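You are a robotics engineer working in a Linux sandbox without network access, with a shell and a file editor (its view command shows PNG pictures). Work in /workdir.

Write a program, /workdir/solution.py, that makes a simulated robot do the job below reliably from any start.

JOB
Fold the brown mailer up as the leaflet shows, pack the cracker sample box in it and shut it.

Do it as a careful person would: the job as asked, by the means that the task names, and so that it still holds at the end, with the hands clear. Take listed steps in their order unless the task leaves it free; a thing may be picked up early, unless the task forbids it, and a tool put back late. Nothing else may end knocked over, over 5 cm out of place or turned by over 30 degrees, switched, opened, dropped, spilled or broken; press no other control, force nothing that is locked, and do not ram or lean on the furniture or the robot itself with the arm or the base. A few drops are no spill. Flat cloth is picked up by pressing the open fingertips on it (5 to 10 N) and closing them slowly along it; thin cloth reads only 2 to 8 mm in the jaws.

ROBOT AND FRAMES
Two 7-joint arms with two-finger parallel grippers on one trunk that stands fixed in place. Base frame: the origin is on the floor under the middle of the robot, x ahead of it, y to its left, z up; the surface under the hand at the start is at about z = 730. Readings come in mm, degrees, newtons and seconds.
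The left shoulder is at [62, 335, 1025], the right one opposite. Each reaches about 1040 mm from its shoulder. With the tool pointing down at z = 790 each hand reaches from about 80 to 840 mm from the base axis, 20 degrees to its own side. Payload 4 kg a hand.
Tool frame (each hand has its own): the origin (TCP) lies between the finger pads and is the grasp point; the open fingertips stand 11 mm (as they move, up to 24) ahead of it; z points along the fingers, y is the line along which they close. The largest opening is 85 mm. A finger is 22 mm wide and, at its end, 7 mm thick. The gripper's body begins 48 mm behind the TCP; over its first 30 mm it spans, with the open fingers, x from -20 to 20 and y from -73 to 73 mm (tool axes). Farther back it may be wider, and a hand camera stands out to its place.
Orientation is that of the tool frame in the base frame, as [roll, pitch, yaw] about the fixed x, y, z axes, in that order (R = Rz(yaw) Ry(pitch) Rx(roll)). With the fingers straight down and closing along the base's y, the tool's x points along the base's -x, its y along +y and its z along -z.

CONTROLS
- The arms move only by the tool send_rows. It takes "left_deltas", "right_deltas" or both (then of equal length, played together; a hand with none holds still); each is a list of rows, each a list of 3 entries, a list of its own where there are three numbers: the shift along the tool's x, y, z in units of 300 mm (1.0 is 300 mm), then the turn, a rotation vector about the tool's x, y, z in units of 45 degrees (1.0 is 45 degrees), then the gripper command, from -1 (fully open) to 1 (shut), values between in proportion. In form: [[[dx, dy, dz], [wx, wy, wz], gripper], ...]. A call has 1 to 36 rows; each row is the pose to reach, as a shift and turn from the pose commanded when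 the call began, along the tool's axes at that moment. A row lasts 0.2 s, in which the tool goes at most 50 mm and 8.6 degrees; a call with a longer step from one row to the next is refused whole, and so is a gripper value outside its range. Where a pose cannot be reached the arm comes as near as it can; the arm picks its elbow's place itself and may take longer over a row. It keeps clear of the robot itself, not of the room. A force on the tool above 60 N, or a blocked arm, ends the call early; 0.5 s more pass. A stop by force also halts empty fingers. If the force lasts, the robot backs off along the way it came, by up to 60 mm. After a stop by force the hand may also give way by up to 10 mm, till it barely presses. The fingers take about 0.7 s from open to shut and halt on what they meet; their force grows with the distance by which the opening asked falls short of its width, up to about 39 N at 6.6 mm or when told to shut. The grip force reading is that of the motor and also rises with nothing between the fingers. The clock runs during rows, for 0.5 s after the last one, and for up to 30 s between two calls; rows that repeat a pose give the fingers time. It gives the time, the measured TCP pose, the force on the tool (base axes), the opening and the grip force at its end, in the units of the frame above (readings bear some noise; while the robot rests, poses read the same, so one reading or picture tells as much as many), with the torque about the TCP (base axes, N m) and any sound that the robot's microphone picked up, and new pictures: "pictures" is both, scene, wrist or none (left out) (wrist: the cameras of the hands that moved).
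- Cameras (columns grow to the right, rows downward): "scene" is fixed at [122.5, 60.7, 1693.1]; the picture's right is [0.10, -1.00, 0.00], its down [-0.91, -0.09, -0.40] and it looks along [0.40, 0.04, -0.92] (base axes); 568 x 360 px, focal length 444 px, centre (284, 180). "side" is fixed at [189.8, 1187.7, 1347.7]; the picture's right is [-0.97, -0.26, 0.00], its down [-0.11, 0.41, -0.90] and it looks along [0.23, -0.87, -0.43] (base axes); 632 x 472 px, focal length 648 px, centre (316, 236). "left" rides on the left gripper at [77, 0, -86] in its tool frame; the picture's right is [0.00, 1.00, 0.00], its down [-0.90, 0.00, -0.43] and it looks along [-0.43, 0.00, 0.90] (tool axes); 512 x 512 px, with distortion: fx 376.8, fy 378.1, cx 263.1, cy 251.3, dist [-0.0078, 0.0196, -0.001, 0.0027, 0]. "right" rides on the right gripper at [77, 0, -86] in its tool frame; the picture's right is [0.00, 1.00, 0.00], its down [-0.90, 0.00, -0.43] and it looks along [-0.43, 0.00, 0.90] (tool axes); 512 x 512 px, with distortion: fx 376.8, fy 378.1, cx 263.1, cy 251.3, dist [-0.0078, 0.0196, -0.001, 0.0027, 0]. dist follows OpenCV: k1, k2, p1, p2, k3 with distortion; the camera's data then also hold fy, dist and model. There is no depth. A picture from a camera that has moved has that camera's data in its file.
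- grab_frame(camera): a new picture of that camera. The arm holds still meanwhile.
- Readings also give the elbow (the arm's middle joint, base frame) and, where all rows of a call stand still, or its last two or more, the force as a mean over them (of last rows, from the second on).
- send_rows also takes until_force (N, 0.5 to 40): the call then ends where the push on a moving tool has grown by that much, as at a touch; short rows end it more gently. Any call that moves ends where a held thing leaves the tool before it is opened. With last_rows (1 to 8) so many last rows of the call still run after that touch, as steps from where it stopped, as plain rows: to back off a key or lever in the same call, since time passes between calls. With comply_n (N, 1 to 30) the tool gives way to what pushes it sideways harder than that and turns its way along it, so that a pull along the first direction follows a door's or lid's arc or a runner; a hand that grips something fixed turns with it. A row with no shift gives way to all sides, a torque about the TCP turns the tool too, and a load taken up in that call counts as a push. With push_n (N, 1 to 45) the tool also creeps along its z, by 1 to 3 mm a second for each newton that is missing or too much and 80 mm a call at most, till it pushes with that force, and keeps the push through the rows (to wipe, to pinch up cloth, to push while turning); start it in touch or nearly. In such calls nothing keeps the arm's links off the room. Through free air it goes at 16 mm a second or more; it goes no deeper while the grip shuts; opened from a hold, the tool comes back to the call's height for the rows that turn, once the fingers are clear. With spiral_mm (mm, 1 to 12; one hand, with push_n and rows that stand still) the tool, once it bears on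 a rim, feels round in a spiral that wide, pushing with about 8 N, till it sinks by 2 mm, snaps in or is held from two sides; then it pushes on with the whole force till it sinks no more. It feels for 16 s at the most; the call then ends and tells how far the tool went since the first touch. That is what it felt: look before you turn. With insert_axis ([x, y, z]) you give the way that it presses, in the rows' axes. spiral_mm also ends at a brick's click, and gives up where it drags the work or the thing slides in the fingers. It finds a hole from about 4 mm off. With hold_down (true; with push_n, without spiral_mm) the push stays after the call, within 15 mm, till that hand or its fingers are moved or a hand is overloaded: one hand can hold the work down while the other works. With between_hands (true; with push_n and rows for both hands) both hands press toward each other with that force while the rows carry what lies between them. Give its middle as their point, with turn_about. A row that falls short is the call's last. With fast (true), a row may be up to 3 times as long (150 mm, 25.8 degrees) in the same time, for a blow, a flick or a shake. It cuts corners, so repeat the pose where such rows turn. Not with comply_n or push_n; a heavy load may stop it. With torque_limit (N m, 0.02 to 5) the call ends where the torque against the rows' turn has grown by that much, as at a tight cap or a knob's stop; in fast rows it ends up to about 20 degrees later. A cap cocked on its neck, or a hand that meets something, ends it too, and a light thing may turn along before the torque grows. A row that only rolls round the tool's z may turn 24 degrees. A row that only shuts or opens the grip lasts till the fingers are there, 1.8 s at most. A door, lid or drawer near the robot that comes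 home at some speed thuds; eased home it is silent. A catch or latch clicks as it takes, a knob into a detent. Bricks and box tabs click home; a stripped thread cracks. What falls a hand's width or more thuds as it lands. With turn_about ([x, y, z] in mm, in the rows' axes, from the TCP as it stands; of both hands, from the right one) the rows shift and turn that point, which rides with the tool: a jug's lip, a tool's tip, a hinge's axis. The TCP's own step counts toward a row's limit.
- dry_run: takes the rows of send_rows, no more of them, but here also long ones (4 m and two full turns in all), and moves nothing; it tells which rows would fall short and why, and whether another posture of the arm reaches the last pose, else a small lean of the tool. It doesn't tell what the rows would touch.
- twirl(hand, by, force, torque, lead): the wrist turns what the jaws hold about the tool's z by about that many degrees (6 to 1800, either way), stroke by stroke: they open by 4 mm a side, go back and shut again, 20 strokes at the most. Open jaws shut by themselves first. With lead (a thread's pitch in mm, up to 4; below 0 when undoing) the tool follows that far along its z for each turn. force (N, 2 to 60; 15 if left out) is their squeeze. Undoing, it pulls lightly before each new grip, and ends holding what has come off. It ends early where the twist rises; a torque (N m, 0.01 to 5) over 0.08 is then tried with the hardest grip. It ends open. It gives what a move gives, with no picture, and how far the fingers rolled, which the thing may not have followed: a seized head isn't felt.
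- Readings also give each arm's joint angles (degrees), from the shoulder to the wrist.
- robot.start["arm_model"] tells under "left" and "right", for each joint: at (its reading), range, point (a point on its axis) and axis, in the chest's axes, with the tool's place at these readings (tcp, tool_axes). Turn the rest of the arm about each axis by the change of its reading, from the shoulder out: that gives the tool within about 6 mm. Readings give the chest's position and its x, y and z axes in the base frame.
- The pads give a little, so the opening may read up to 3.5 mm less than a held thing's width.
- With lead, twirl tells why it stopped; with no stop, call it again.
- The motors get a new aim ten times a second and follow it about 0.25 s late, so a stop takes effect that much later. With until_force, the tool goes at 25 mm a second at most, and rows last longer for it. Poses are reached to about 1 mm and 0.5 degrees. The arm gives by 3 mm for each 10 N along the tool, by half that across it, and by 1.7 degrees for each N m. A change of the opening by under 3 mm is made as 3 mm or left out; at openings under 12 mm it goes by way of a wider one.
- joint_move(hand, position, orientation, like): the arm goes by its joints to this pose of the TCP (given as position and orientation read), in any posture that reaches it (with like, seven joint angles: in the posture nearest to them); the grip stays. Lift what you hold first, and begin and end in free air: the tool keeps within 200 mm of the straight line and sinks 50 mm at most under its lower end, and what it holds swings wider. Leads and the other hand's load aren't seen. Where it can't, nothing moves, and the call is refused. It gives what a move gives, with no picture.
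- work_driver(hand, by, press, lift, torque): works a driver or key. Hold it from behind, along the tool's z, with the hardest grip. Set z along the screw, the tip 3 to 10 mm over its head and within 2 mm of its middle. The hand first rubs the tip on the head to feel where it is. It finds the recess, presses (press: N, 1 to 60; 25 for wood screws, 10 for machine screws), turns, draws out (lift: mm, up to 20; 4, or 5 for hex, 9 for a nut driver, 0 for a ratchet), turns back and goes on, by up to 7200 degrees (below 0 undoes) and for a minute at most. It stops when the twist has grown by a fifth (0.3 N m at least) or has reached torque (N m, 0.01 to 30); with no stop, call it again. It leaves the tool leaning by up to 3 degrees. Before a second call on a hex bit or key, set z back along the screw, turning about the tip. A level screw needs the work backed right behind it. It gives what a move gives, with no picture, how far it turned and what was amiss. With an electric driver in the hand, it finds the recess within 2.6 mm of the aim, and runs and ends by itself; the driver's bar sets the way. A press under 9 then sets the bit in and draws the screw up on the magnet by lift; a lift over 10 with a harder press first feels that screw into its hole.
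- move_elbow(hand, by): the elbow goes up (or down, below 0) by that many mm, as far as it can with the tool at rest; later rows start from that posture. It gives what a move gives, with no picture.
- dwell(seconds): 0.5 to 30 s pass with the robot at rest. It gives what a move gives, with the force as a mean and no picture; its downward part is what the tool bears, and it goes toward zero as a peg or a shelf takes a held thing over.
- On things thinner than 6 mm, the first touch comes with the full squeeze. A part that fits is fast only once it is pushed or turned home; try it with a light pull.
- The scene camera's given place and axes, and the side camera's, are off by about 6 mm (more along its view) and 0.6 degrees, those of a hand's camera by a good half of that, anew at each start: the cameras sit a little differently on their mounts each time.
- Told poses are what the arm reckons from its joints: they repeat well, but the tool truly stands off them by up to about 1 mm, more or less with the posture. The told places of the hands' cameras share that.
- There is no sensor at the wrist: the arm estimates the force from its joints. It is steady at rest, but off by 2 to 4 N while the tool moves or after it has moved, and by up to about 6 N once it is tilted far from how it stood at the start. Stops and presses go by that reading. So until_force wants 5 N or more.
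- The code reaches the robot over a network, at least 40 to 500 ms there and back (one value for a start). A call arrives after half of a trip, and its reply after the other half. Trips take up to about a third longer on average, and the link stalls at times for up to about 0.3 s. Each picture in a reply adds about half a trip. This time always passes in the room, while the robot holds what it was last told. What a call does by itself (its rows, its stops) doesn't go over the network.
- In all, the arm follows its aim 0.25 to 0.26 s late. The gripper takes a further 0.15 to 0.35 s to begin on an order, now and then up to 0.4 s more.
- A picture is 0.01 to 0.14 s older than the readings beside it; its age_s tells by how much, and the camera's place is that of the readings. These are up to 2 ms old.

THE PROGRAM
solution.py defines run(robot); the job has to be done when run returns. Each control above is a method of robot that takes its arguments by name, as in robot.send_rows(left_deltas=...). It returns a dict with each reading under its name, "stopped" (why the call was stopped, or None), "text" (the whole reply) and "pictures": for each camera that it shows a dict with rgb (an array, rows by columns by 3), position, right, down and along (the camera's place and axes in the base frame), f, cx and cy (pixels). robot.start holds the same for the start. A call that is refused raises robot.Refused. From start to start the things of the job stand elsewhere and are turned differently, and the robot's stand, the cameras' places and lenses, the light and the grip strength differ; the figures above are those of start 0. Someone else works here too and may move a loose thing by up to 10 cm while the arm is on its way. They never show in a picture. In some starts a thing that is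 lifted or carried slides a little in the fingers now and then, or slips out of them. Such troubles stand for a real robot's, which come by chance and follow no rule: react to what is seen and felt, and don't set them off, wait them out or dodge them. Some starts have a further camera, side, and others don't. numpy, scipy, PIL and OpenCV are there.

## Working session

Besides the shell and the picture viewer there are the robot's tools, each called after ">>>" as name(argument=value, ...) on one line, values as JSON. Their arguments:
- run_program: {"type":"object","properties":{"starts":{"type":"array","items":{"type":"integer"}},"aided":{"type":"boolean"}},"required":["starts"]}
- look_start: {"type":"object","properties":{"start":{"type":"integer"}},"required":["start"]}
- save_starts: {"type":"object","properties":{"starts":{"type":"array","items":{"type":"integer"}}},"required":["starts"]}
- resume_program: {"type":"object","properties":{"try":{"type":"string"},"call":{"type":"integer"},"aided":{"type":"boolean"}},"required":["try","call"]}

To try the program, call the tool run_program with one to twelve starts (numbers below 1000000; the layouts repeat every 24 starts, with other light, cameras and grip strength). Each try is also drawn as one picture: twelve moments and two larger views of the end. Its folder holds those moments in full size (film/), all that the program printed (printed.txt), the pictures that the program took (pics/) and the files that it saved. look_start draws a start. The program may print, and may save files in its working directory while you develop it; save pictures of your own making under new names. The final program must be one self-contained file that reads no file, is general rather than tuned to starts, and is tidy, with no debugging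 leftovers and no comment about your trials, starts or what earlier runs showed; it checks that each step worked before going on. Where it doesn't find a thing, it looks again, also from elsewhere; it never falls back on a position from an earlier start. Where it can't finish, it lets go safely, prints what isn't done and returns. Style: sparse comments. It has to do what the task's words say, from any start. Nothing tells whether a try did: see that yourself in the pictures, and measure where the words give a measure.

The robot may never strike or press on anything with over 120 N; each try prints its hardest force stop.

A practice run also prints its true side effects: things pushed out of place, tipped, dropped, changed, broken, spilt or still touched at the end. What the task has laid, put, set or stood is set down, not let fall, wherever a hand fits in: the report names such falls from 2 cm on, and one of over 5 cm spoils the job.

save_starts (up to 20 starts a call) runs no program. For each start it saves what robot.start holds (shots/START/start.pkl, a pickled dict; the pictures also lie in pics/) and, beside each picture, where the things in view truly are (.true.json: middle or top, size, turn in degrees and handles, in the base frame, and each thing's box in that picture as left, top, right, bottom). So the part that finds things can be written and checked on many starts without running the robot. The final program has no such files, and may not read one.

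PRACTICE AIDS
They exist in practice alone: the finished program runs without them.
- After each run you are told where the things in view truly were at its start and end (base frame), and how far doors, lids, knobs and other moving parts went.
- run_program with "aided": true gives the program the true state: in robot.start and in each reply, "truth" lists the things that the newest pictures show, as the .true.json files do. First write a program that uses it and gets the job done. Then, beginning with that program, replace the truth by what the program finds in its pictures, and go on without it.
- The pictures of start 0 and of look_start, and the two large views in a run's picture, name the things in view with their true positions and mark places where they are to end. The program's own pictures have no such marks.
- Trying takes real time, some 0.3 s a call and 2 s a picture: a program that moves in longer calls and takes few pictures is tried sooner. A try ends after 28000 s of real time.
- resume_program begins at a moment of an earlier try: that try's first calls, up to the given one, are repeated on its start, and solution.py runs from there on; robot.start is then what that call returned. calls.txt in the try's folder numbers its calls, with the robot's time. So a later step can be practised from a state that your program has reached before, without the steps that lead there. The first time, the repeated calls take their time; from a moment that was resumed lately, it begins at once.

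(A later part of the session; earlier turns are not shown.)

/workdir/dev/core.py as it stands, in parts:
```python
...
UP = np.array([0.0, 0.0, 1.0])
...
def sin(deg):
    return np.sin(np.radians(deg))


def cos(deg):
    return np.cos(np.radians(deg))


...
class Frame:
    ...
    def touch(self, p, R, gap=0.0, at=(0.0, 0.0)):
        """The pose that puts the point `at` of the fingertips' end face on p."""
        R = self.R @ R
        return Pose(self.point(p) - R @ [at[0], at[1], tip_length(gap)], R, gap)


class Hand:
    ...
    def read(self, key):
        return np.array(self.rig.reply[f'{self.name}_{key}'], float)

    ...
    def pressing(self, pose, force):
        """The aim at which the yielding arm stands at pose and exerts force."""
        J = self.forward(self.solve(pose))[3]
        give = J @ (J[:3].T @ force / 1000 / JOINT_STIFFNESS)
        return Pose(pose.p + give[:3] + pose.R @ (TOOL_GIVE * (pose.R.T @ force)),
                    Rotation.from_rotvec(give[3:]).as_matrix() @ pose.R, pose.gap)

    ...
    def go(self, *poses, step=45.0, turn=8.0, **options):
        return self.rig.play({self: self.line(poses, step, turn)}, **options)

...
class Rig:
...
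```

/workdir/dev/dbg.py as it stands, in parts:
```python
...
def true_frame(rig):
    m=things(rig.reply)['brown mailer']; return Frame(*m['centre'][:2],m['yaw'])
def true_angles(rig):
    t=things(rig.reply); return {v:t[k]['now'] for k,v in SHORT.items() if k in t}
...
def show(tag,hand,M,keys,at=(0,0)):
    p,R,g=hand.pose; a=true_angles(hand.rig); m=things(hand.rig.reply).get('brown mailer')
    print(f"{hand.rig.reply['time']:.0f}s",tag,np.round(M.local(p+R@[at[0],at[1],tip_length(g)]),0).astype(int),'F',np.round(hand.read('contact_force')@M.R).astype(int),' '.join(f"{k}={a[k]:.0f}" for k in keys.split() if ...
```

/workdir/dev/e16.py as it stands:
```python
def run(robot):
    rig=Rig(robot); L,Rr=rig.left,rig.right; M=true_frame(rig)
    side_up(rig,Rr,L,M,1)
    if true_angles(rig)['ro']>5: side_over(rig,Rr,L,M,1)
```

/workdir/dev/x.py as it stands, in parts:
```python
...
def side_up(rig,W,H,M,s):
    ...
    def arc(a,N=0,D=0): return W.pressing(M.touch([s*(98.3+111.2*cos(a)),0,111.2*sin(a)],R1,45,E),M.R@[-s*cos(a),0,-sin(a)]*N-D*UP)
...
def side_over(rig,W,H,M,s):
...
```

```bash
cd /workdir; ls; ls dev runs; cat dev/core.py
```

```text
dev
pics
runs
shots
solution.py
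start0
v
dev:
core.py
dbg.py
e1.py
e10.py
e11.py
e12.py
e13.py
e14.py
e15.py
e16.py
e2.py
e3.py
e4.py
e5.py
e6.py
e7.py
e8.py
e9.py
lib0.py
map.py
mk.py
mont.py
rect.py
x.py

runs:
003_start0
004_start21
005_start21
006_start21
007_start22
008_start2
009_start5
010_start5
011_start5
012_start5
012_start7
013_start5
014_start5
015_start5
016_start20
016_start29
016_start5
016_start53
016_start7
017_start5
018_start2
019_start2
020_start2
021_start2
022_start2
023_start2
024_start2
025_start2
026_start2
027_start2
028_start2
029_start2
030_start2
import re
from collections import namedtuple

import cv2
import numpy as np
from scipy.spatial.transform import Rotation

TABLE = 730.0
UP = np.array([0.0, 0.0, 1.0])
JOINT_STIFFNESS = np.array([1200.0] * 4 + [400.0] * 3)
TOOL_GIVE = np.array([0.15, 0.15, 0.3])

Pose = namedtuple('Pose', 'p R gap')


class Failed(Exception):
    pass


def sin(deg):
    return np.sin(np.radians(deg))


def cos(deg):
    return np.cos(np.radians(deg))


def wrap(deg):
    return (deg + 180) % 360 - 180


def unit(v):
    return np.asarray(v, float) / np.linalg.norm(v)


def heading(deg):
    return np.array([cos(deg), sin(deg), 0.0])


def bearing(v):
    return np.degrees(np.arctan2(v[1], v[0]))


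def spin(axis, deg):
    x, y, z = axis
    k = np.array([[0, -z, y], [z, 0, -x], [-y, x, 0]], float)
    return np.eye(3) + sin(deg) * k + (1 - cos(deg)) * k @ k


def tip_length(gap):
    return np.sqrt(57 ** 2 - (gap / 2 - 5.2) ** 2) - 32.4


def attitude(camera, lean=0.0, toward=None):
    """Fingers down, camera on the given bearing, then the hand leant toward a bearing."""
    x = heading(camera)
    return spin(heading((camera if toward is None else toward) + 90), lean) @ np.column_stack([x, np.cross(x, UP), -UP])


class Frame:
    """A place on the table with a turn about the vertical."""

    def __init__(self, x, y, yaw, z=TABLE):
        self.o, self.yaw, self.R = np.array([x, y, z], float), wrap(yaw), spin(UP, yaw)

    def point(self, p):
        return np.asarray(p, float) @ self.R.T + self.o

    def local(self, p):
        return (np.asarray(p, float) - self.o) @ self.R

    def turned(self, deg):
        return Frame(self.o[0], self.o[1], self.yaw + deg, self.o[2])

    def touch(self, p, R, gap=0.0, at=(0.0, 0.0)):
        """The pose that puts the point `at` of the fingertips' end face on p."""
        R = self.R @ R
        return Pose(self.point(p) - R @ [at[0], at[1], tip_length(gap)], R, gap)


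class Hand:
    def __init__(self, rig, name):
        self.rig, self.name = rig, name
        start = rig.robot.start
        model = start['arm_model'][name]
        axes, chest = np.array(start['chest axes']), np.array(start['chest position'])
        self.zero, self.limits = np.array(model['at']), np.array(model['range'])
        self.points = np.array(model['point']) @ axes + chest
        self.axes = np.array([unit(a) for a in model['axis']]) @ axes
        self.tcp, self.tool = np.array(model['tcp']) @ axes + chest, (np.array(model['tool_axes']) @ axes).T
        self.shoulder = self.points[1]
        self.aim = self.pose

    def read(self, key):
        return np.array(self.rig.reply[f'{self.name}_{key}'], float)

    @property
    def pose(self):
        R = Rotation.from_euler('xyz', self.read('orientation'), degrees=True).as_matrix()
        return Pose(self.read('position'), R, float(self.read('grip_width')))

    def forward(self, q):
        R, t, points, axes = np.eye(3), np.zeros(3), [], []
        for point, axis, turn in zip(self.points, self.axes, q - self.zero):
            points.append(R @ point + t)
            axes.append(R @ axis)
            R = R @ spin(axis, turn)
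            t = points[-1] - R @ point
        p, points, axes = R @ self.tcp + t, np.array(points), np.array(axes)
        return p, R @ self.tool, points, np.vstack([np.cross(axes, p - points).T, axes.T])

    def solve(self, pose, q=None):
        q = self.read('joint angles') if q is None else np.array(q, float)
        scale = np.array([1 / 300] * 3 + [1] * 3)
        for _ in range(20):
            p, R, _, J = self.forward(q)
            error = scale * np.r_[pose.p - p, Rotation.from_matrix(pose.R @ R.T).as_rotvec()]
            if error @ error < 1e-6:
                break
            J = J * scale[:, None]
            step = np.degrees(J.T @ np.linalg.solve(J @ J.T + 1e-3 * np.eye(6), error))
            q += step * min(1, 20 / np.abs(step).max())
        return q

    def pressing(self, pose, force):
        """The aim at which the yielding arm stands at pose and exerts force."""
        J = self.forward(self.solve(pose))[3]
        give = J @ (J[:3].T @ force / 1000 / JOINT_STIFFNESS)
        return Pose(pose.p + give[:3] + pose.R @ (TOOL_GIVE * (pose.R.T @ force)),
                    Rotation.from_rotvec(give[3:]).as_matrix() @ pose.R, pose.gap)

    def line(self, poses, step=45.0, turn=8.0, start=None):
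        last, path = start or self.aim, []
        for pose in poses:
            twist = Rotation.from_matrix(last.R.T @ pose.R).as_rotvec()
            n = int(max(np.linalg.norm(pose.p - last.p) / step, np.degrees(np.linalg.norm(twist)) / turn) - 1e-6) + 1
            for s in np.arange(1, n + 1) / n:
                path.append(Pose(last.p + s * (pose.p - last.p), last.R @ Rotation.from_rotvec(s * twist).as_matrix(), pose.gap))
            last = pose
        return path

    def flight(self, goal, height=0.0):
        """Up, across and down to goal, rolling whichever way keeps the last joint in range."""
        a, b = (pose._replace(p=np.r_[pose.p[:2], max(pose.p[2], TABLE + height)]) for pose in (self.aim, goal))
        axis = np.cross(a.R[:, 2], b.R[:, 2])
        swing = np.degrees(np.arctan2(np.linalg.norm(axis), a.R[:, 2] @ b.R[:, 2]))
        axis = unit(axis) if swing > 1e-3 else UP
        roll = bearing((spin(axis, swing) @ a.R).T @ b.R[:, 0])
        options = []
        for r in (roll, roll - np.copysign(360, roll)):
            n = int(max(np.linalg.norm(b.p - a.p) / 45, np.hypot(r, swing) / 7.9)) + 1
            across = [Pose(a.p + s * (b.p - a.p), spin(axis, s * swing) @ a.R @ spin(UP, s * r), b.gap) for s in np.arange(1, n + 1) / n]
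            path, q = self.line([a] * bool(a.p[2] > self.aim.p[2]) + across + [goal] * bool(b.p[2] > goal.p[2])), None
            for pose in path:
                q = self.solve(pose, q)
            options.append((abs(q[6]), path))
        return min(options, key=lambda option: option[0])[1]

    def rows(self, path):
        p, R, _ = self.aim
        return [[(R.T @ (pose.p - p) / 300).tolist(),
                 (Rotation.from_matrix(R.T @ pose.R).as_rotvec(degrees=True) / 45).tolist(),
                 float(np.clip(1 - pose.gap / 42.5, -1, 1))] for pose in path]

    def go(self, *poses, step=45.0, turn=8.0, **options):
        return self.rig.play({self: self.line(poses, step, turn)}, **options)

    def fly(self, goal, height=0.0):
        return self.rig.play({self: self.flight(goal, height)})


class Rig:
    def __init__(self, robot):
        self.robot, self.reply = robot, robot.start
        self.left, self.right = Hand(self, 'left'), Hand(self, 'right')
        restore(self)  #DEV

    def play(self, paths, carrying=False, **options):
        """Plays the hands' paths together; False if the robot stopped short."""
        n, done = max(map(len, paths.values())), 0
        paths = {hand: path + path[-1:] * (n - len(path)) for hand, path in paths.items()}
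        while done < n:
            parts = {hand: hand.line(path[done:done + 1], 49, 8.5) for hand, path in paths.items()}
            lead = max(map(len, parts.values()))
            end = min(n, done + 37 - lead)
            rows = {f'{hand.name}_deltas': hand.rows(part + part[-1:] * (lead - len(part)) + paths[hand][done + 1:end])
                    for hand, part in parts.items()}
            self.reply = self.robot.send_rows(**rows, **options)
            stopped, text = self.reply['stopped'], self.reply['text']
            for hand, path in paths.items():
                hand.aim = path[end - 1]
                if stopped or f'{hand.name} hand out of reach' in text:
                    hand.aim = hand.pose._replace(gap=hand.aim.gap)
            trace(self)  #DEV
            # Card that springs off both fingertips is reported like a lost load.
            if stopped and (carrying or 'left the tool' not in stopped):
                return False
            done = done + max(1, int(re.search(r'stopped in row (\d+)', text)[1]) - lead) if stopped else end
        return True
```

```bash
cd /workdir; cat dev/dbg.py; cat dev/mk.py; cat dev/x.py; cat dev/e10.py
```

```text
np.set_printoptions(suppress=True,precision=1,linewidth=200)
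SHORT={'brown mailer '+a:b for a,b in {'front wall':'F','back wall':'B','lid':'L','tuck flap':'T','left front ear':'lfe','right front ear':'rfe','left back ear':'lbe','right back ear':'rbe','left outer wall':'lo','left wall top':'lt','left inner wall':'li','right outer wall':'ro','right wall top':'rt','right inner wall':'ri','left lid wing':'lw','right lid wing':'rw'}.items()}
def things(r):
    return {x['name']:x for x in r.get('truth') or []}
def true_frame(rig):
    m=things(rig.reply)['brown mailer']; return Frame(*m['centre'][:2],m['yaw'])
def true_angles(rig):
    t=things(rig.reply); return {v:t[k]['now'] for k,v in SHORT.items() if k in t}
import pickle,base64
LOG={}
def restore(rig):
    if SAVED:
        for h,a in zip((rig.left,rig.right),pickle.loads(base64.b64decode(SAVED))): h.aim=Pose(*a)
def trace(rig):
    LOG[rig.reply['time']]=(tuple(rig.left.aim),tuple(rig.right.aim)); pickle.dump(LOG,open('aims.pkl','wb'))
    for l in rig.reply['text'].split('\n'):
        if not l.startswith(('left_','right_','chest','time','truth','left joints','right joints')): print('   >>',l[:200])
def show(tag,hand,M,keys,at=(0,0)):
    p,R,g=hand.pose; a=true_angles(hand.rig); m=things(hand.rig.reply).get('brown mailer')
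    print(f"{hand.rig.reply['time']:.0f}s",tag,np.round(M.local(p+R@[at[0],at[1],tip_length(g)]),0).astype(int),'F',np.round(hand.read('contact_force')@M.R).astype(int),' '.join(f"{k}={a[k]:.0f}" for k in keys.split() if k in a),*((np.round(M.local(m['centre'])).astype(int),m['yaw'],m['tilt']) if m else ()))
import sys,pickle,base64,os
parts=[a for a in sys.argv[1:] if a.endswith('.py')]; rest=[a for a in sys.argv[1:] if not a.endswith('.py')]
saved=''
if rest:
    d='runs/'+rest[0]; t=[float(l.split()[1]) for l in open(d+'/calls.txt') if l.split()[0]==rest[1]][0]
    log=pickle.load(open(d+'/aims.pkl','rb')); k=max(x for x in log if x<=t+.45); print('aim from',k,'for',t)
    saved=base64.b64encode(pickle.dumps(log[k])).decode()
open('solution.py','w').write(''.join(open('dev/'+p).read() for p in ['core.py','dbg.py']+parts)+f'\nSAVED={saved!r}\n')
def hold(hand,M,p,R,gap,force):
    pose=M.touch(p,R,gap,(11,0))
    return hand.line([pose,hand.pressing(pose,-force*UP)],step=8)
def drag(hand,M,G,cam):
    R=attitude(cam)
    hand.fly(M.touch([0,-63,70],R,40),90); hand.go(M.touch([0,-63,16],R,40),step=20); hand.go(M.touch([0,-61.4,14],R,0)); hand.go(hand.aim,hand.aim)
    print('width',hand.pose.gap)
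    n=int(max(np.linalg.norm(G.o-M.o)/20,abs(wrap(G.yaw-M.yaw))/6))+1
    hand.go(*[Frame(*(M.o+s*(G.o-M.o))[:2],M.yaw+s*wrap(G.yaw-M.yaw)).touch([0,-61.4,14],R,0) for s in np.arange(1,n+1)/n]); show('dragged',hand,G,'F')
    hand.go(hand.aim._replace(gap=40)); hand.go(G.touch([0,-63,75],R,40)); show('let go',hand,G,'F')
def ears(rig,W,H,M,s):
    out=0 if s>0 else 180; RH=attitude(180-out,25); R=attitude(out,25,out-30*s); c='r' if s>0 else 'l'; K=f'F B L {c}fe {c}be {c}w {c}o'
    def at(e,end,z=20,r=35): return M.touch([s*(95+r*cos(e)+15*sin(e)),end*(65-r*sin(e)+15*cos(e)),z],R,0)
    rig.play({W:W.flight(at(-20,-1,70),100)}); H.fly(M.touch([-s*20,0,15],RH,60,(11,0)),100)
    rig.play({H:hold(H,M,[-s*20,0,2.6],RH,60,25)})
    for end in (-1,1):
        if end>0: W.go(at(-20,1,20,80)); 
        W.go(at(-20,end),step=25); show('start',W,M,K)
        W.go(*[at(e,end) for e in (10,40,70)],step=25); show('70',W,M,K)
        W.go(*[at(e,end) for e in (95,120,135,150)],step=25); show('150',W,M,K); rig.reply=rig.robot.dwell(seconds=2)
        W.go(at(120,end),at(90,end),at(60,end),M.touch([s*175,0,20],R,0)); show('rest',W,M,K)
    H.go(M.touch([-s*20,0,10],RH,60,(11,0)),M.touch([-s*20,0,90],RH,60,(11,0)),step=25)
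def side_up(rig,W,H,M,s):
    out=0 if s>0 else 180; RH=attitude(180-out,25); c='r' if s>0 else 'l'; K=f'F B {c}fe {c}be {c}o {c}t {c}i'
    lean=lambda a:attitude(90,a,out)   # tool y = +x
    R1=lean(5); E=(0,s*22.5)
    W.fly(M.touch([s*222,0,15],R1,45,E),80); H.fly(M.touch([s*5,0,15],RH,60,(11,0)),100)
    rig.play({H:hold(H,M,[s*5,0,2.6],RH,60,28),W:W.line([M.touch([s*218,0,4],R1,45,E),W.pressing(M.touch([s*215,0,0],R1,45,E),-4*UP)],step=8)})
    def arc(a,N=0,D=0): return W.pressing(M.touch([s*(98.3+111.2*cos(a)),0,111.2*sin(a)],R1,45,E),M.R@[-s*cos(a),0,-sin(a)]*N-D*UP)
    W.go(arc(0,14,8),arc(0,14,8),step=8); show('push',W,M,K,E)
    for a in (2,4,8,14): W.go(arc(a,12),step=8); show(f'{a}',W,M,K,E)
    W.go(*[arc(a,10) for a in (25,35,45,55,55,55)],step=15); show('55',W,M,K,E)
    A=lambda x,z,g,l=40:M.touch([s*x,0,z],lean(l),g,(0,-s*(g/2+3)))
    W.go(M.touch([s*215,0,75],R1,45,E),A(222,16,0)); show('rest',W,M,K)
def side_over(rig,W,H,M,s):
    out=0 if s>0 else 180; RH=attitude(180-out,25); c='r' if s>0 else 'l'; K=f'F B {c}fe {c}be {c}o {c}t {c}i'
    lean=lambda a:attitude(90,a,out)
    A=lambda x,z,g,l=40:M.touch([s*x,0,z],lean(l),g,(0,-s*g/2))
    B=lambda x,z,g,l:M.touch([s*x,0,z],lean(l),g,(0,s*g/2))
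    W.go(A(192,16,0),A(175,52,0),step=15); show('40',W,M,K)
    W.go(A(152,74,44),A(124,85,44),step=15); show('80',W,M,K)
    for p in ((100,82),(84,72),(68,61)): W.go(A(*p,44),step=10); show('curl',W,M,K)
    for l,z,g in ((27,33,44),(14,31,44),(0,27,44),(0,24,33),(0,20,22),(0,17,12),(0,17,0)):
        W.go(B(99.6-(5 if g==0 else 0),z,g,l),step=10,turn=5); W.go(W.aim); show(f'roll {l} {g} {W.pose.gap}',W,M,K)
    W.go(B(107,18,24,0),B(107,18,24,0),B(107,18,24,0),B(107,80,24,0),step=25); show('done',W,M,K)
    H.go(M.touch([s*5,0,10],RH,60,(11,0)),M.touch([s*5,0,90],RH,60,(11,0)),step=25)
def hold(hand,M,p,R,gap,force):
    pose=M.touch(p,R,gap,(11,0))
    return hand.line([pose,hand.pressing(pose,-force*UP)],step=8)
def run(robot):
    rig=Rig(robot); L,Rr=rig.left,rig.right; M=true_frame(rig); G=Frame(480,170,-10)
    Rr.fly(Frame(400,-250,0).touch([0,0,220],attitude(-30),85))
    R=attitude(90)
    L.fly(M.touch([0,0,20],R,85),100)
    L.go(M.touch([0,0,2.6],R,85),L.pressing(M.touch([0,0,2.6],R,85),-10*UP),step=10)
    L.go(L.pressing(G.touch([0,0,2.6],R,85),-10*UP),step=15,turn=5); L.go(G.touch([0,0,30],R,85)); show('slid',L,G,'')
    M=true_frame(rig); E=(-11,0)
    RH=attitude(90,25); R1=attitude(-90,-3); R2=attitude(-90,25)
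    rig.play({L:L.flight(M.touch([0,45,15],RH,85,(11,0))),Rr:Rr.flight(M.touch([0,-125,15],R1,40,E),100)})
    rig.play({L:hold(L,M,[0,45,2.6],RH,85,32),Rr:Rr.line([M.touch([0,-122,4],R1,40,E),Rr.pressing(M.touch([0,-119,0],R1,40,E),-4*UP)],step=8)})
    show('held',L,M,'F')
    def arc(a,N=0,D=0): return Rr.pressing(M.touch([0,-61.4-53*cos(a),53*sin(a)],R1,40,E),M.R@[0,cos(a),-sin(a)]*N-D*UP)
    Rr.go(arc(0,18,8),arc(0,18,8),step=6); show('push',Rr,M,'F',E)
    Rr.go(*[arc(a,20) for a in (4,8,14,20,26,32)],step=6); show('32',Rr,M,'F',E)
    Rr.go(*[arc(a,18) for a in (40,48,56,64)],step=8); show('64',Rr,M,'F',E)
    Rr.go(M.touch([0,-125,50],R1,40,E),M.touch([0,-122,11],R2,40,E),step=20); show('rest',Rr,M,'F',E)
    if true_angles(rig)['F']<15: return
    def face(a,N=0,r=40): return Rr.pressing(M.touch([0,-61.4-r*cos(a)-1.3*sin(a),1.3+r*sin(a)-1.3*cos(a)],R2,40,E),M.R@[0,sin(a),cos(a)]*N)
    Rr.go(M.touch([0,-103,11],R2,40,E),*[face(a,8) for a in (50,70,90,110,130)],step=12); show('130',Rr,M,'F rfe',E)
    for i in range(2): rig.reply=robot.dwell(seconds=4); show('130',Rr,M,'F rfe',E)
    Rr.go(face(100),face(70),face(45),step=25); show('rest',Rr,M,'F rfe',E)
    for i in range(3):
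        Rr.go(*[face(a,8) for a in (70,90,110,130)],step=20); show('130',Rr,M,'F rfe',E)
        Rr.go(face(100),face(70),face(45),step=25); show('rest',Rr,M,'F rfe',E)
    Rr.go(*[face(a,8) for a in (70,90,110,130)],face(142,16),face(153,22),step=12); show('153',Rr,M,'F rfe',E)
    Rr.go(face(130),face(100),face(60),step=25); show('rest',Rr,M,'F rfe',E)
```

```bash
cd /workdir; cat dev/e14.py; echo ------; cat dev/e15.py; echo ------; cat dev/e16.py; echo -----; cat dev/rect.py dev/mont.py
```

```text
def hold(hand,M,p,R,gap,force):
    pose=M.touch(p,R,gap,(11,0))
    return hand.line([pose,hand.pressing(pose,-force*UP)],step=8)
def drag(hand,M,G,cam):
    R=attitude(cam)
    hand.fly(M.touch([0,-63,70],R,40),90); hand.go(M.touch([0,-63,16],R,40),step=20); hand.go(M.touch([0,-61.4,14],R,0)); hand.go(hand.aim,hand.aim)
    print('width',hand.pose.gap)
    n=int(max(np.linalg.norm(G.o-M.o)/20,abs(wrap(G.yaw-M.yaw))/6))+1
    hand.go(*[Frame(*(M.o+s*(G.o-M.o))[:2],M.yaw+s*wrap(G.yaw-M.yaw)).touch([0,-61.4,14],R,0) for s in np.arange(1,n+1)/n]); show('dragged',hand,G,'F')
    hand.go(hand.aim._replace(gap=40)); hand.go(G.touch([0,-63,75],R,40)); show('let go',hand,G,'F')
def run(robot):
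    rig=Rig(robot); L,Rr=rig.left,rig.right; M=true_frame(rig); E=(-11,0)
    G=Frame(480,170,-10); RH=attitude(-90,15); R1=attitude(90,-3); R2=attitude(90,25)
    rig.play({L:L.flight(M.touch([0,292,15],R1,40,E)),Rr:Rr.flight(M.touch([0,-15,15],RH,85,(11,0)),90)})
    rig.play({Rr:hold(Rr,M,[0,-15,2.6],RH,85,32),L:L.line([M.touch([0,290,4],R1,40,E),L.pressing(M.touch([0,287,0],R1,40,E),-4*UP)],step=8)})
    def arc(l,N=0,D=0):
        a=np.array([.25,1.25,1.35])*l; l=np.array([52.7,120,48])
        return L.pressing(M.touch([0,61.4+l@cos(a),l@sin(a)],R1,40,E),M.R@[0,-cos(a[2]),-sin(a[2])]*N-D*UP)
    K='B L T rbe F'; R2=attitude(90,35)
    L.go(arc(0,14,8),arc(0,14,8),*[arc(a,14) for a in (1.5,3,6,10)],step=8); L.go(*[arc(a,12) for a in (20,30,40,48,48,48,48,48)],step=20); show('48',L,M,K,E)
    fork=lambda r,e,lean,g,h=114.1:M.touch([0,h+r*cos(e),1.3+r*sin(e)],attitude(0,lean,90),g)
    L.go(M.touch([0,250,165],R1,40,E)); L.fly(fork(205,30,52,85)); show('rest',L,M,K)
    if true_angles(rig)['L']<8: return
    L.go(fork(148,27,52,85),step=20); show('fork',L,M,K); L.go(fork(140,30,52,40),fork(134,32,52,0),fork(134,32,52,0),fork(134,32,52,0),fork(134,32,52,0),step=5); show('pinched',L,M,K); print(L.pose.gap)
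    def pull(a,T): return L.pressing(fork(186.7,a,90-a-3,0,61.4),M.R@[0,cos(a),sin(a)]*T)
    L.go(pull(35,5),pull(45,7),pull(55,7),step=20); show('55',L,M,K)
    L.go(*[pull(a,7) for a in (65,75,85,95,95,95,95,95,95)],step=20); show('95',L,M,K); robot.grab_frame(camera='side')
    L.go(*[pull(a,0) for a in (85,75,65,58)],step=35); L.go(L.aim._replace(gap=50)); L.go(fork(240,56,34,50,61.4),fork(260,40,38,0,61.4)); show('rest',L,M,K)
    R2=attitude(0,38,90); E=(0,10)
    L.go(M.touch([0,230,28],R2,0,E),M.touch([0,130,28],R2,0,E)); show('in',L,M,K,E)
    def face(a,N=0,r=38): return L.pressing(M.touch([0,61.4+r*cos(a)+1.3*sin(a),1.3+r*sin(a)-1.3*cos(a)],R2,0,E),M.R@[0,-sin(a),cos(a)]*N)
    for a in (50,70,90,110,125,140):
        L.go(face(a,max(4,a/5-12)),step=12); show(f'face {a}',L,M,K,E)
    robot.grab_frame(camera='side'); rig.reply=robot.dwell(seconds=5)
    L.go(face(110),face(80),M.touch([0,160,40],R2,0,E),M.touch([0,260,60],R2,0,E),step=22); show('rest',L,M,K,E)
    Rr.go(M.touch([0,-15,10],RH,85,(11,0)),M.touch([0,-25,90],RH,85,(11,0)),step=20); show('free',L,M,K,E)
------
def run(robot):
    rig=Rig(robot); L,Rr=rig.left,rig.right; M=true_frame(rig); E=(-11,0)
    G=Frame(480,170,-10); RH=attitude(-90,15); R1=attitude(90,-3); R2=attitude(90,25)
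    rig.play({L:L.flight(M.touch([0,292,15],R1,40,E)),Rr:Rr.flight(M.touch([0,-25,15],RH,85,(11,0)),90)})
    rig.play({Rr:hold(Rr,M,[0,-25,2.6],RH,85,32),L:L.line([M.touch([0,290,4],R1,40,E),L.pressing(M.touch([0,287,0],R1,40,E),-4*UP)],step=8)})
    def arc(l,N=0,D=0):
        a=np.array([.25,1.25,1.35])*l; l=np.array([52.7,120,48])
        return L.pressing(M.touch([0,61.4+l@cos(a),l@sin(a)],R1,40,E),M.R@[0,-cos(a[2]),-sin(a[2])]*N-D*UP)
    K='B L T rbe F'; R2=attitude(90,35)
    L.go(arc(0,14,8),arc(0,14,8),*[arc(a,14) for a in (1.5,3,6,10)],step=8); L.go(*[arc(a,12) for a in (20,30,40,48,48,48,48,48)],step=20); show('48',L,M,K,E)
    fork=lambda r,e,lean,g,h=114.1:M.touch([0,h+r*cos(e),1.3+r*sin(e)],attitude(0,lean,90),g)
    L.go(M.touch([0,250,165],R1,40,E)); L.fly(fork(205,30,52,85)); show('rest',L,M,K)
    if true_angles(rig)['L']<8: return
    L.go(fork(148,27,52,85),step=20); show('fork',L,M,K); L.go(fork(140,30,52,40),fork(134,32,52,0),fork(134,32,52,0),fork(134,32,52,0),fork(134,32,52,0),step=5); show('pinched',L,M,K); print(L.pose.gap)
    def pull(a,T): return L.pressing(fork(186.7,a,90-a-3,0,61.4),M.R@[0,cos(a),sin(a)]*T)
    L.go(pull(35,5),pull(45,7),pull(55,7),step=20); show('55',L,M,K)
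    L.go(*[pull(a,7) for a in (65,75,85,95,95,95,95,95,95)],step=20); show('95',L,M,K); 0
    L.go(*[pull(a,0) for a in (85,75,65,58)],step=35); L.go(L.aim._replace(gap=50)); L.go(fork(240,56,34,50,61.4),fork(260,40,38,0,61.4)); show('rest',L,M,K)
    R2=attitude(0,38,90); E=(0,10)
    L.go(M.touch([0,230,28],R2,0,E),M.touch([0,130,28],R2,0,E)); show('in',L,M,K,E)
    def face(a,N=0,r=38): return L.pressing(M.touch([0,61.4+r*cos(a)+1.3*sin(a),1.3+r*sin(a)-1.3*cos(a)],R2,0,E),M.R@[0,-sin(a),cos(a)]*N)
    for a in (50,70,90,110,125,140,153):
        L.go(face(a,np.interp(a,[90,110,140,153],[4,10,17,26])),step=12); show(f'face {a}',L,M,K,E)
    0; rig.reply=robot.dwell(seconds=5)
    L.go(face(110),face(80),M.touch([0,160,40],R2,0,E),M.touch([0,260,60],R2,0,E),step=22); show('rest',L,M,K,E)
    Rr.go(M.touch([0,-25,10],RH,85,(11,0)),M.touch([0,-25,90],RH,85,(11,0)),step=20); show('free',L,M,K,E)
    G=Frame(500,170,-80); L.fly(G.touch([-330,0,200],attitude(180,25),0),200); M=true_frame(rig); drag(Rr,M,G,0); M=true_frame(rig)
    ears(rig,Rr,L,M,1); M=true_frame(rig); ears(rig,L,Rr,M,-1)
------
def run(robot):
    rig=Rig(robot); L,Rr=rig.left,rig.right; M=true_frame(rig)
    side_up(rig,Rr,L,M,1)
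    if true_angles(rig)['ro']>5: side_over(rig,Rr,L,M,1)
-----
import json,cv2,numpy as np
def load(f):
    c=json.load(open(f[:-4]+'.json')); c={k:(np.array(v) if isinstance(v,list) else v) for k,v in c.items()}
    c['rgb']=cv2.imread(f)[:,:,::-1].copy(); return c
def project(c,P):
    d=P-c['position']; z=d@c['along']; x=d@c['right']/z; y=d@c['down']/z
    if 'dist' in c:
        k1,k2,p1,p2,k3=c['dist']; r=x*x+y*y; s=1+k1*r+k2*r*r+k3*r**3
        x,y=x*s+2*p1*x*y+p2*(r+2*x*x),y*s+p1*(r+2*y*y)+2*p2*x*y
    return np.stack([c['cx']+c['f']*x,c['cy']+c.get('fy',c['f'])*y],-1)
def rect(c,o,yaw,xr,yr,res,z):
    xs=np.arange(xr[0],xr[1],res); ys=np.arange(yr[1],yr[0],-res); X,Y=np.meshgrid(xs,ys); a=np.radians(yaw)
    P=np.stack([o[0]+X*np.cos(a)-Y*np.sin(a),o[1]+X*np.sin(a)+Y*np.cos(a),X*0+z],-1)
    uv=project(c,P).astype(np.float32)
    return cv2.remap(c['rgb'],uv[...,0],uv[...,1],cv2.INTER_CUBIC)
import sys,cv2,numpy as np,glob
out=sys.argv[1]; cols=int(sys.argv[2]); sc=float(sys.argv[3]); fs=sys.argv[4:]
ims=[]
for f in fs:
    im=cv2.imread(f); im=cv2.resize(im,None,fx=sc,fy=sc,interpolation=cv2.INTER_CUBIC if sc>1 else cv2.INTER_AREA)
    cv2.putText(im,f.split('/')[-1][:-4],(3,15),0,0.5,(0,255,255),1); ims.append(im)
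H=max(i.shape[0] for i in ims); W=max(i.shape[1] for i in ims)
rows=(len(ims)+cols-1)//cols
M=np.zeros((rows*H,cols*W,3),np.uint8)
for k,im in enumerate(ims): M[k//cols*H:k//cols*H+im.shape[0],k%cols*W:k%cols*W+im.shape[1]]=im
cv2.imwrite(out,M)
```

```bash
cd /workdir; ls runs/030_start2 runs/030_start2/film runs/027_start2/film start0/pics; cat runs/030_start2/printed.txt | cut -c1-200; ls v
```

```text
runs/027_start2/film:
00_114s.png
01_121s.png
02_128s.png
03_143s.png
04_151s.png
05_164s.png
06_174s.png
07_185s.png
08_196s.png
09_221s.png
10_234s.png
11_246s.png

runs/030_start2:
aims.pkl
calls.txt
film
film.png
printed.txt
solution.py

runs/030_start2/film:
00_244s.png
01_244s.png
02_244s.png
03_258s.png
04_258s.png
05_258s.png
06_258s.png
07_258s.png
08_258s.png
09_265s.png
10_265s.png
11_265s.png

start0/pics:
000_left.json
000_left.png
000_right.json
000_right.png
000_scene.json
000_scene.png
000_side.json
000_side.png
256s push [208   0  -1] F [11 -1  5] F=76 B=77 rfe=83 rbe=75 ro=0 rt=-0 ri=-0 [0 0 1] -81.0 0
257s 2 [208   0   2] F [12 -2 -2] F=76 B=77 rfe=83 rbe=75 ro=0 rt=1 ri=1 [0 0 1] -81.0 0
258s 4 [208   0   6] F [ 8 -1 -2] F=76 B=77 rfe=83 rbe=75 ro=1 rt=3 ri=3 [0 0 1] -81.0 0
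259s 8 [206   0  14] F [10 -1 -2] F=76 B=77 rfe=83 rbe=75 ro=2 rt=6 ri=6 [0 0 1] -81.0 0
260s 14 [203   0  25] F [ 8  0 -2] F=76 B=77 rfe=83 rbe=75 ro=5 rt=10 ri=9 [0 0 1] -81.0 0
263s 55 [160  -2  85] F [ 0 -1 -2] F=76 B=77 rfe=83 rbe=75 ro=1 rt=-1 ri=-1 [0 0 1] -81.0 0
265s rest [225   0  14] F [-1 -1 -2] F=76 B=77 rfe=83 rbe=75 ro=1 rt=-1 ri=-1 [-1  0  1] -81.0 0
a.png
all0.png
all1.png
b.png
```

View /workdir/start0/pics/000_side.png

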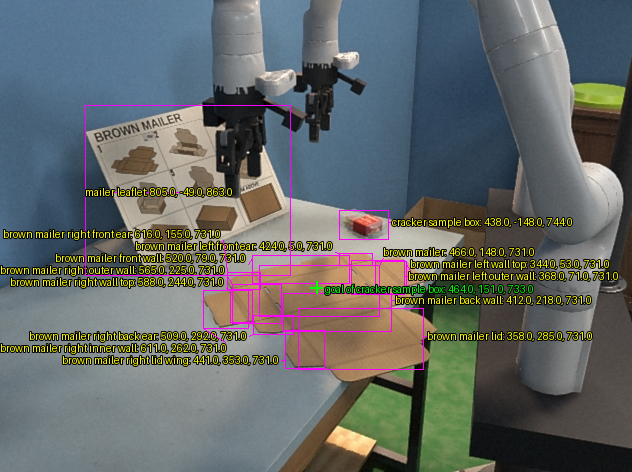

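View /workdir/runs/030_start2/film.png

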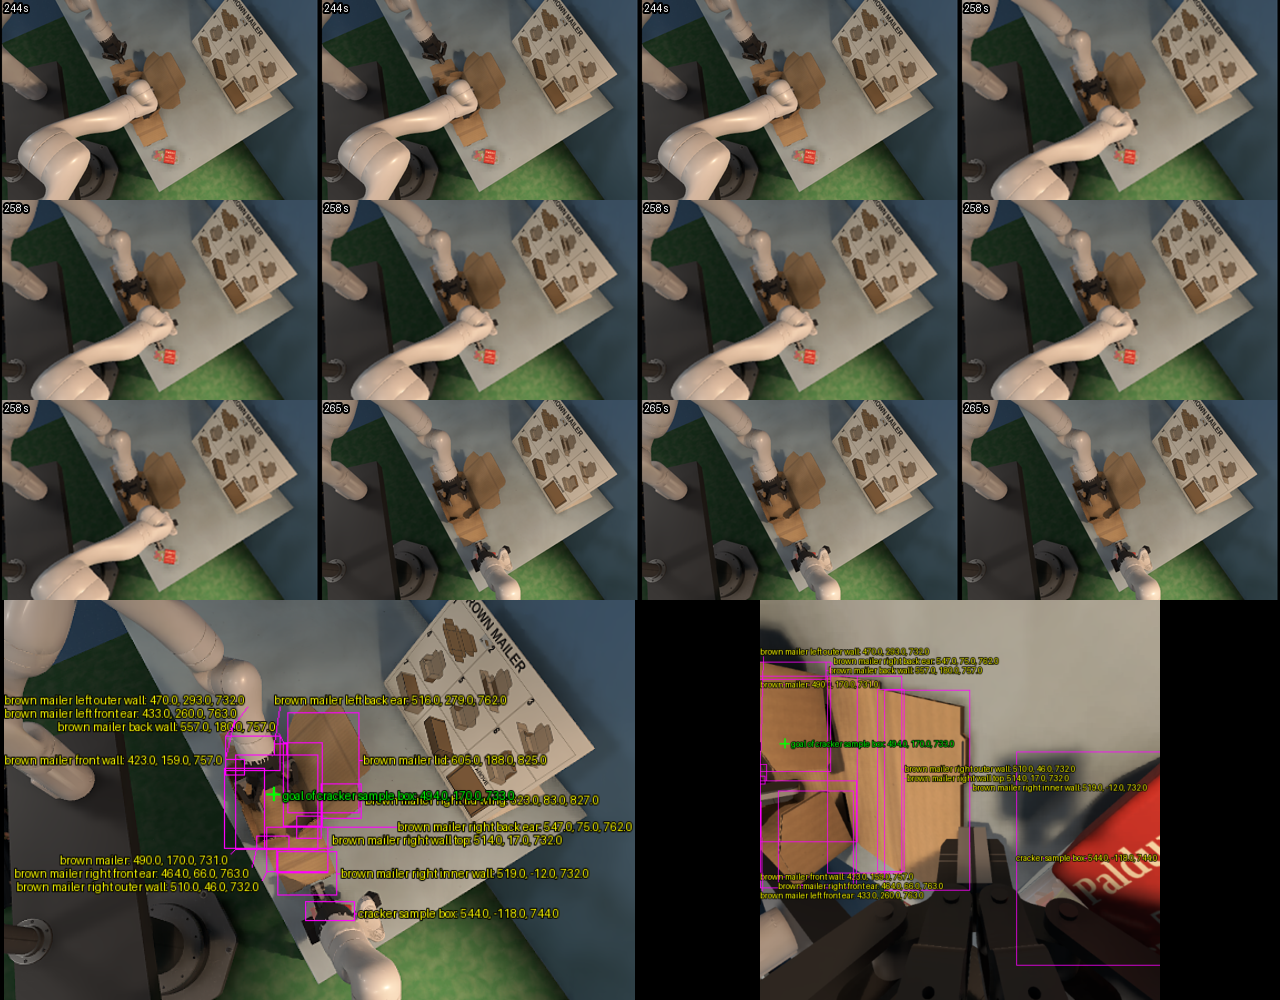

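```bash
cd /workdir; python3 - <<'E'
s=open('dev/x.py').read()
a=s.index("    def arc(a,N=0,D=0): return W.pressing(M.touch([s*(98.3+111.2"); b=s.index("def side_over")
s=s[:a]+'''    def arc(a,N=0,D=0):
        o=min(a*.2,4); return W.pressing(M.touch([s*(98.3+53*cos(o)+6.9*cos(a/2)+51.3*cos(a)),0,53*sin(o)+6.9*sin(a/2)+51.3*sin(a)],R1,45,E),M.R@[-s*cos(a),0,-sin(a)]*N-D*UP)
    W.go(arc(0,14,8),arc(0,14,8),*[arc(a,14) for a in (4,8,14,22)],step=8); show(f'22',W,M,K,E)
    for a in (35,50,65,80): W.go(arc(a-7,12),arc(a,12),step=10); show(f'{a}',W,M,K,E)
    A=lambda x,z,g,l=40:M.touch([s*x,0,z],lean(l),g,(0,-s*(g/2+3)))
    W.go(M.touch([s*215,0,55],R1,45,E),A(222,16,0)); show('rest',W,M,K)
'''+s[b:]
open('dev/x.py','w').write(s)
open('dev/e16.py','w').write('''def run(robot):
    rig=Rig(robot); L,Rr=rig.left,rig.right; M=true_frame(rig)
    side_up(rig,L,Rr,M,-1)
    if true_angles(rig)['lt']>5: side_over(rig,L,Rr,M,-1)
''')
E
python3 dev/mk.py x.py e16.py
```

```text
(no output)
```

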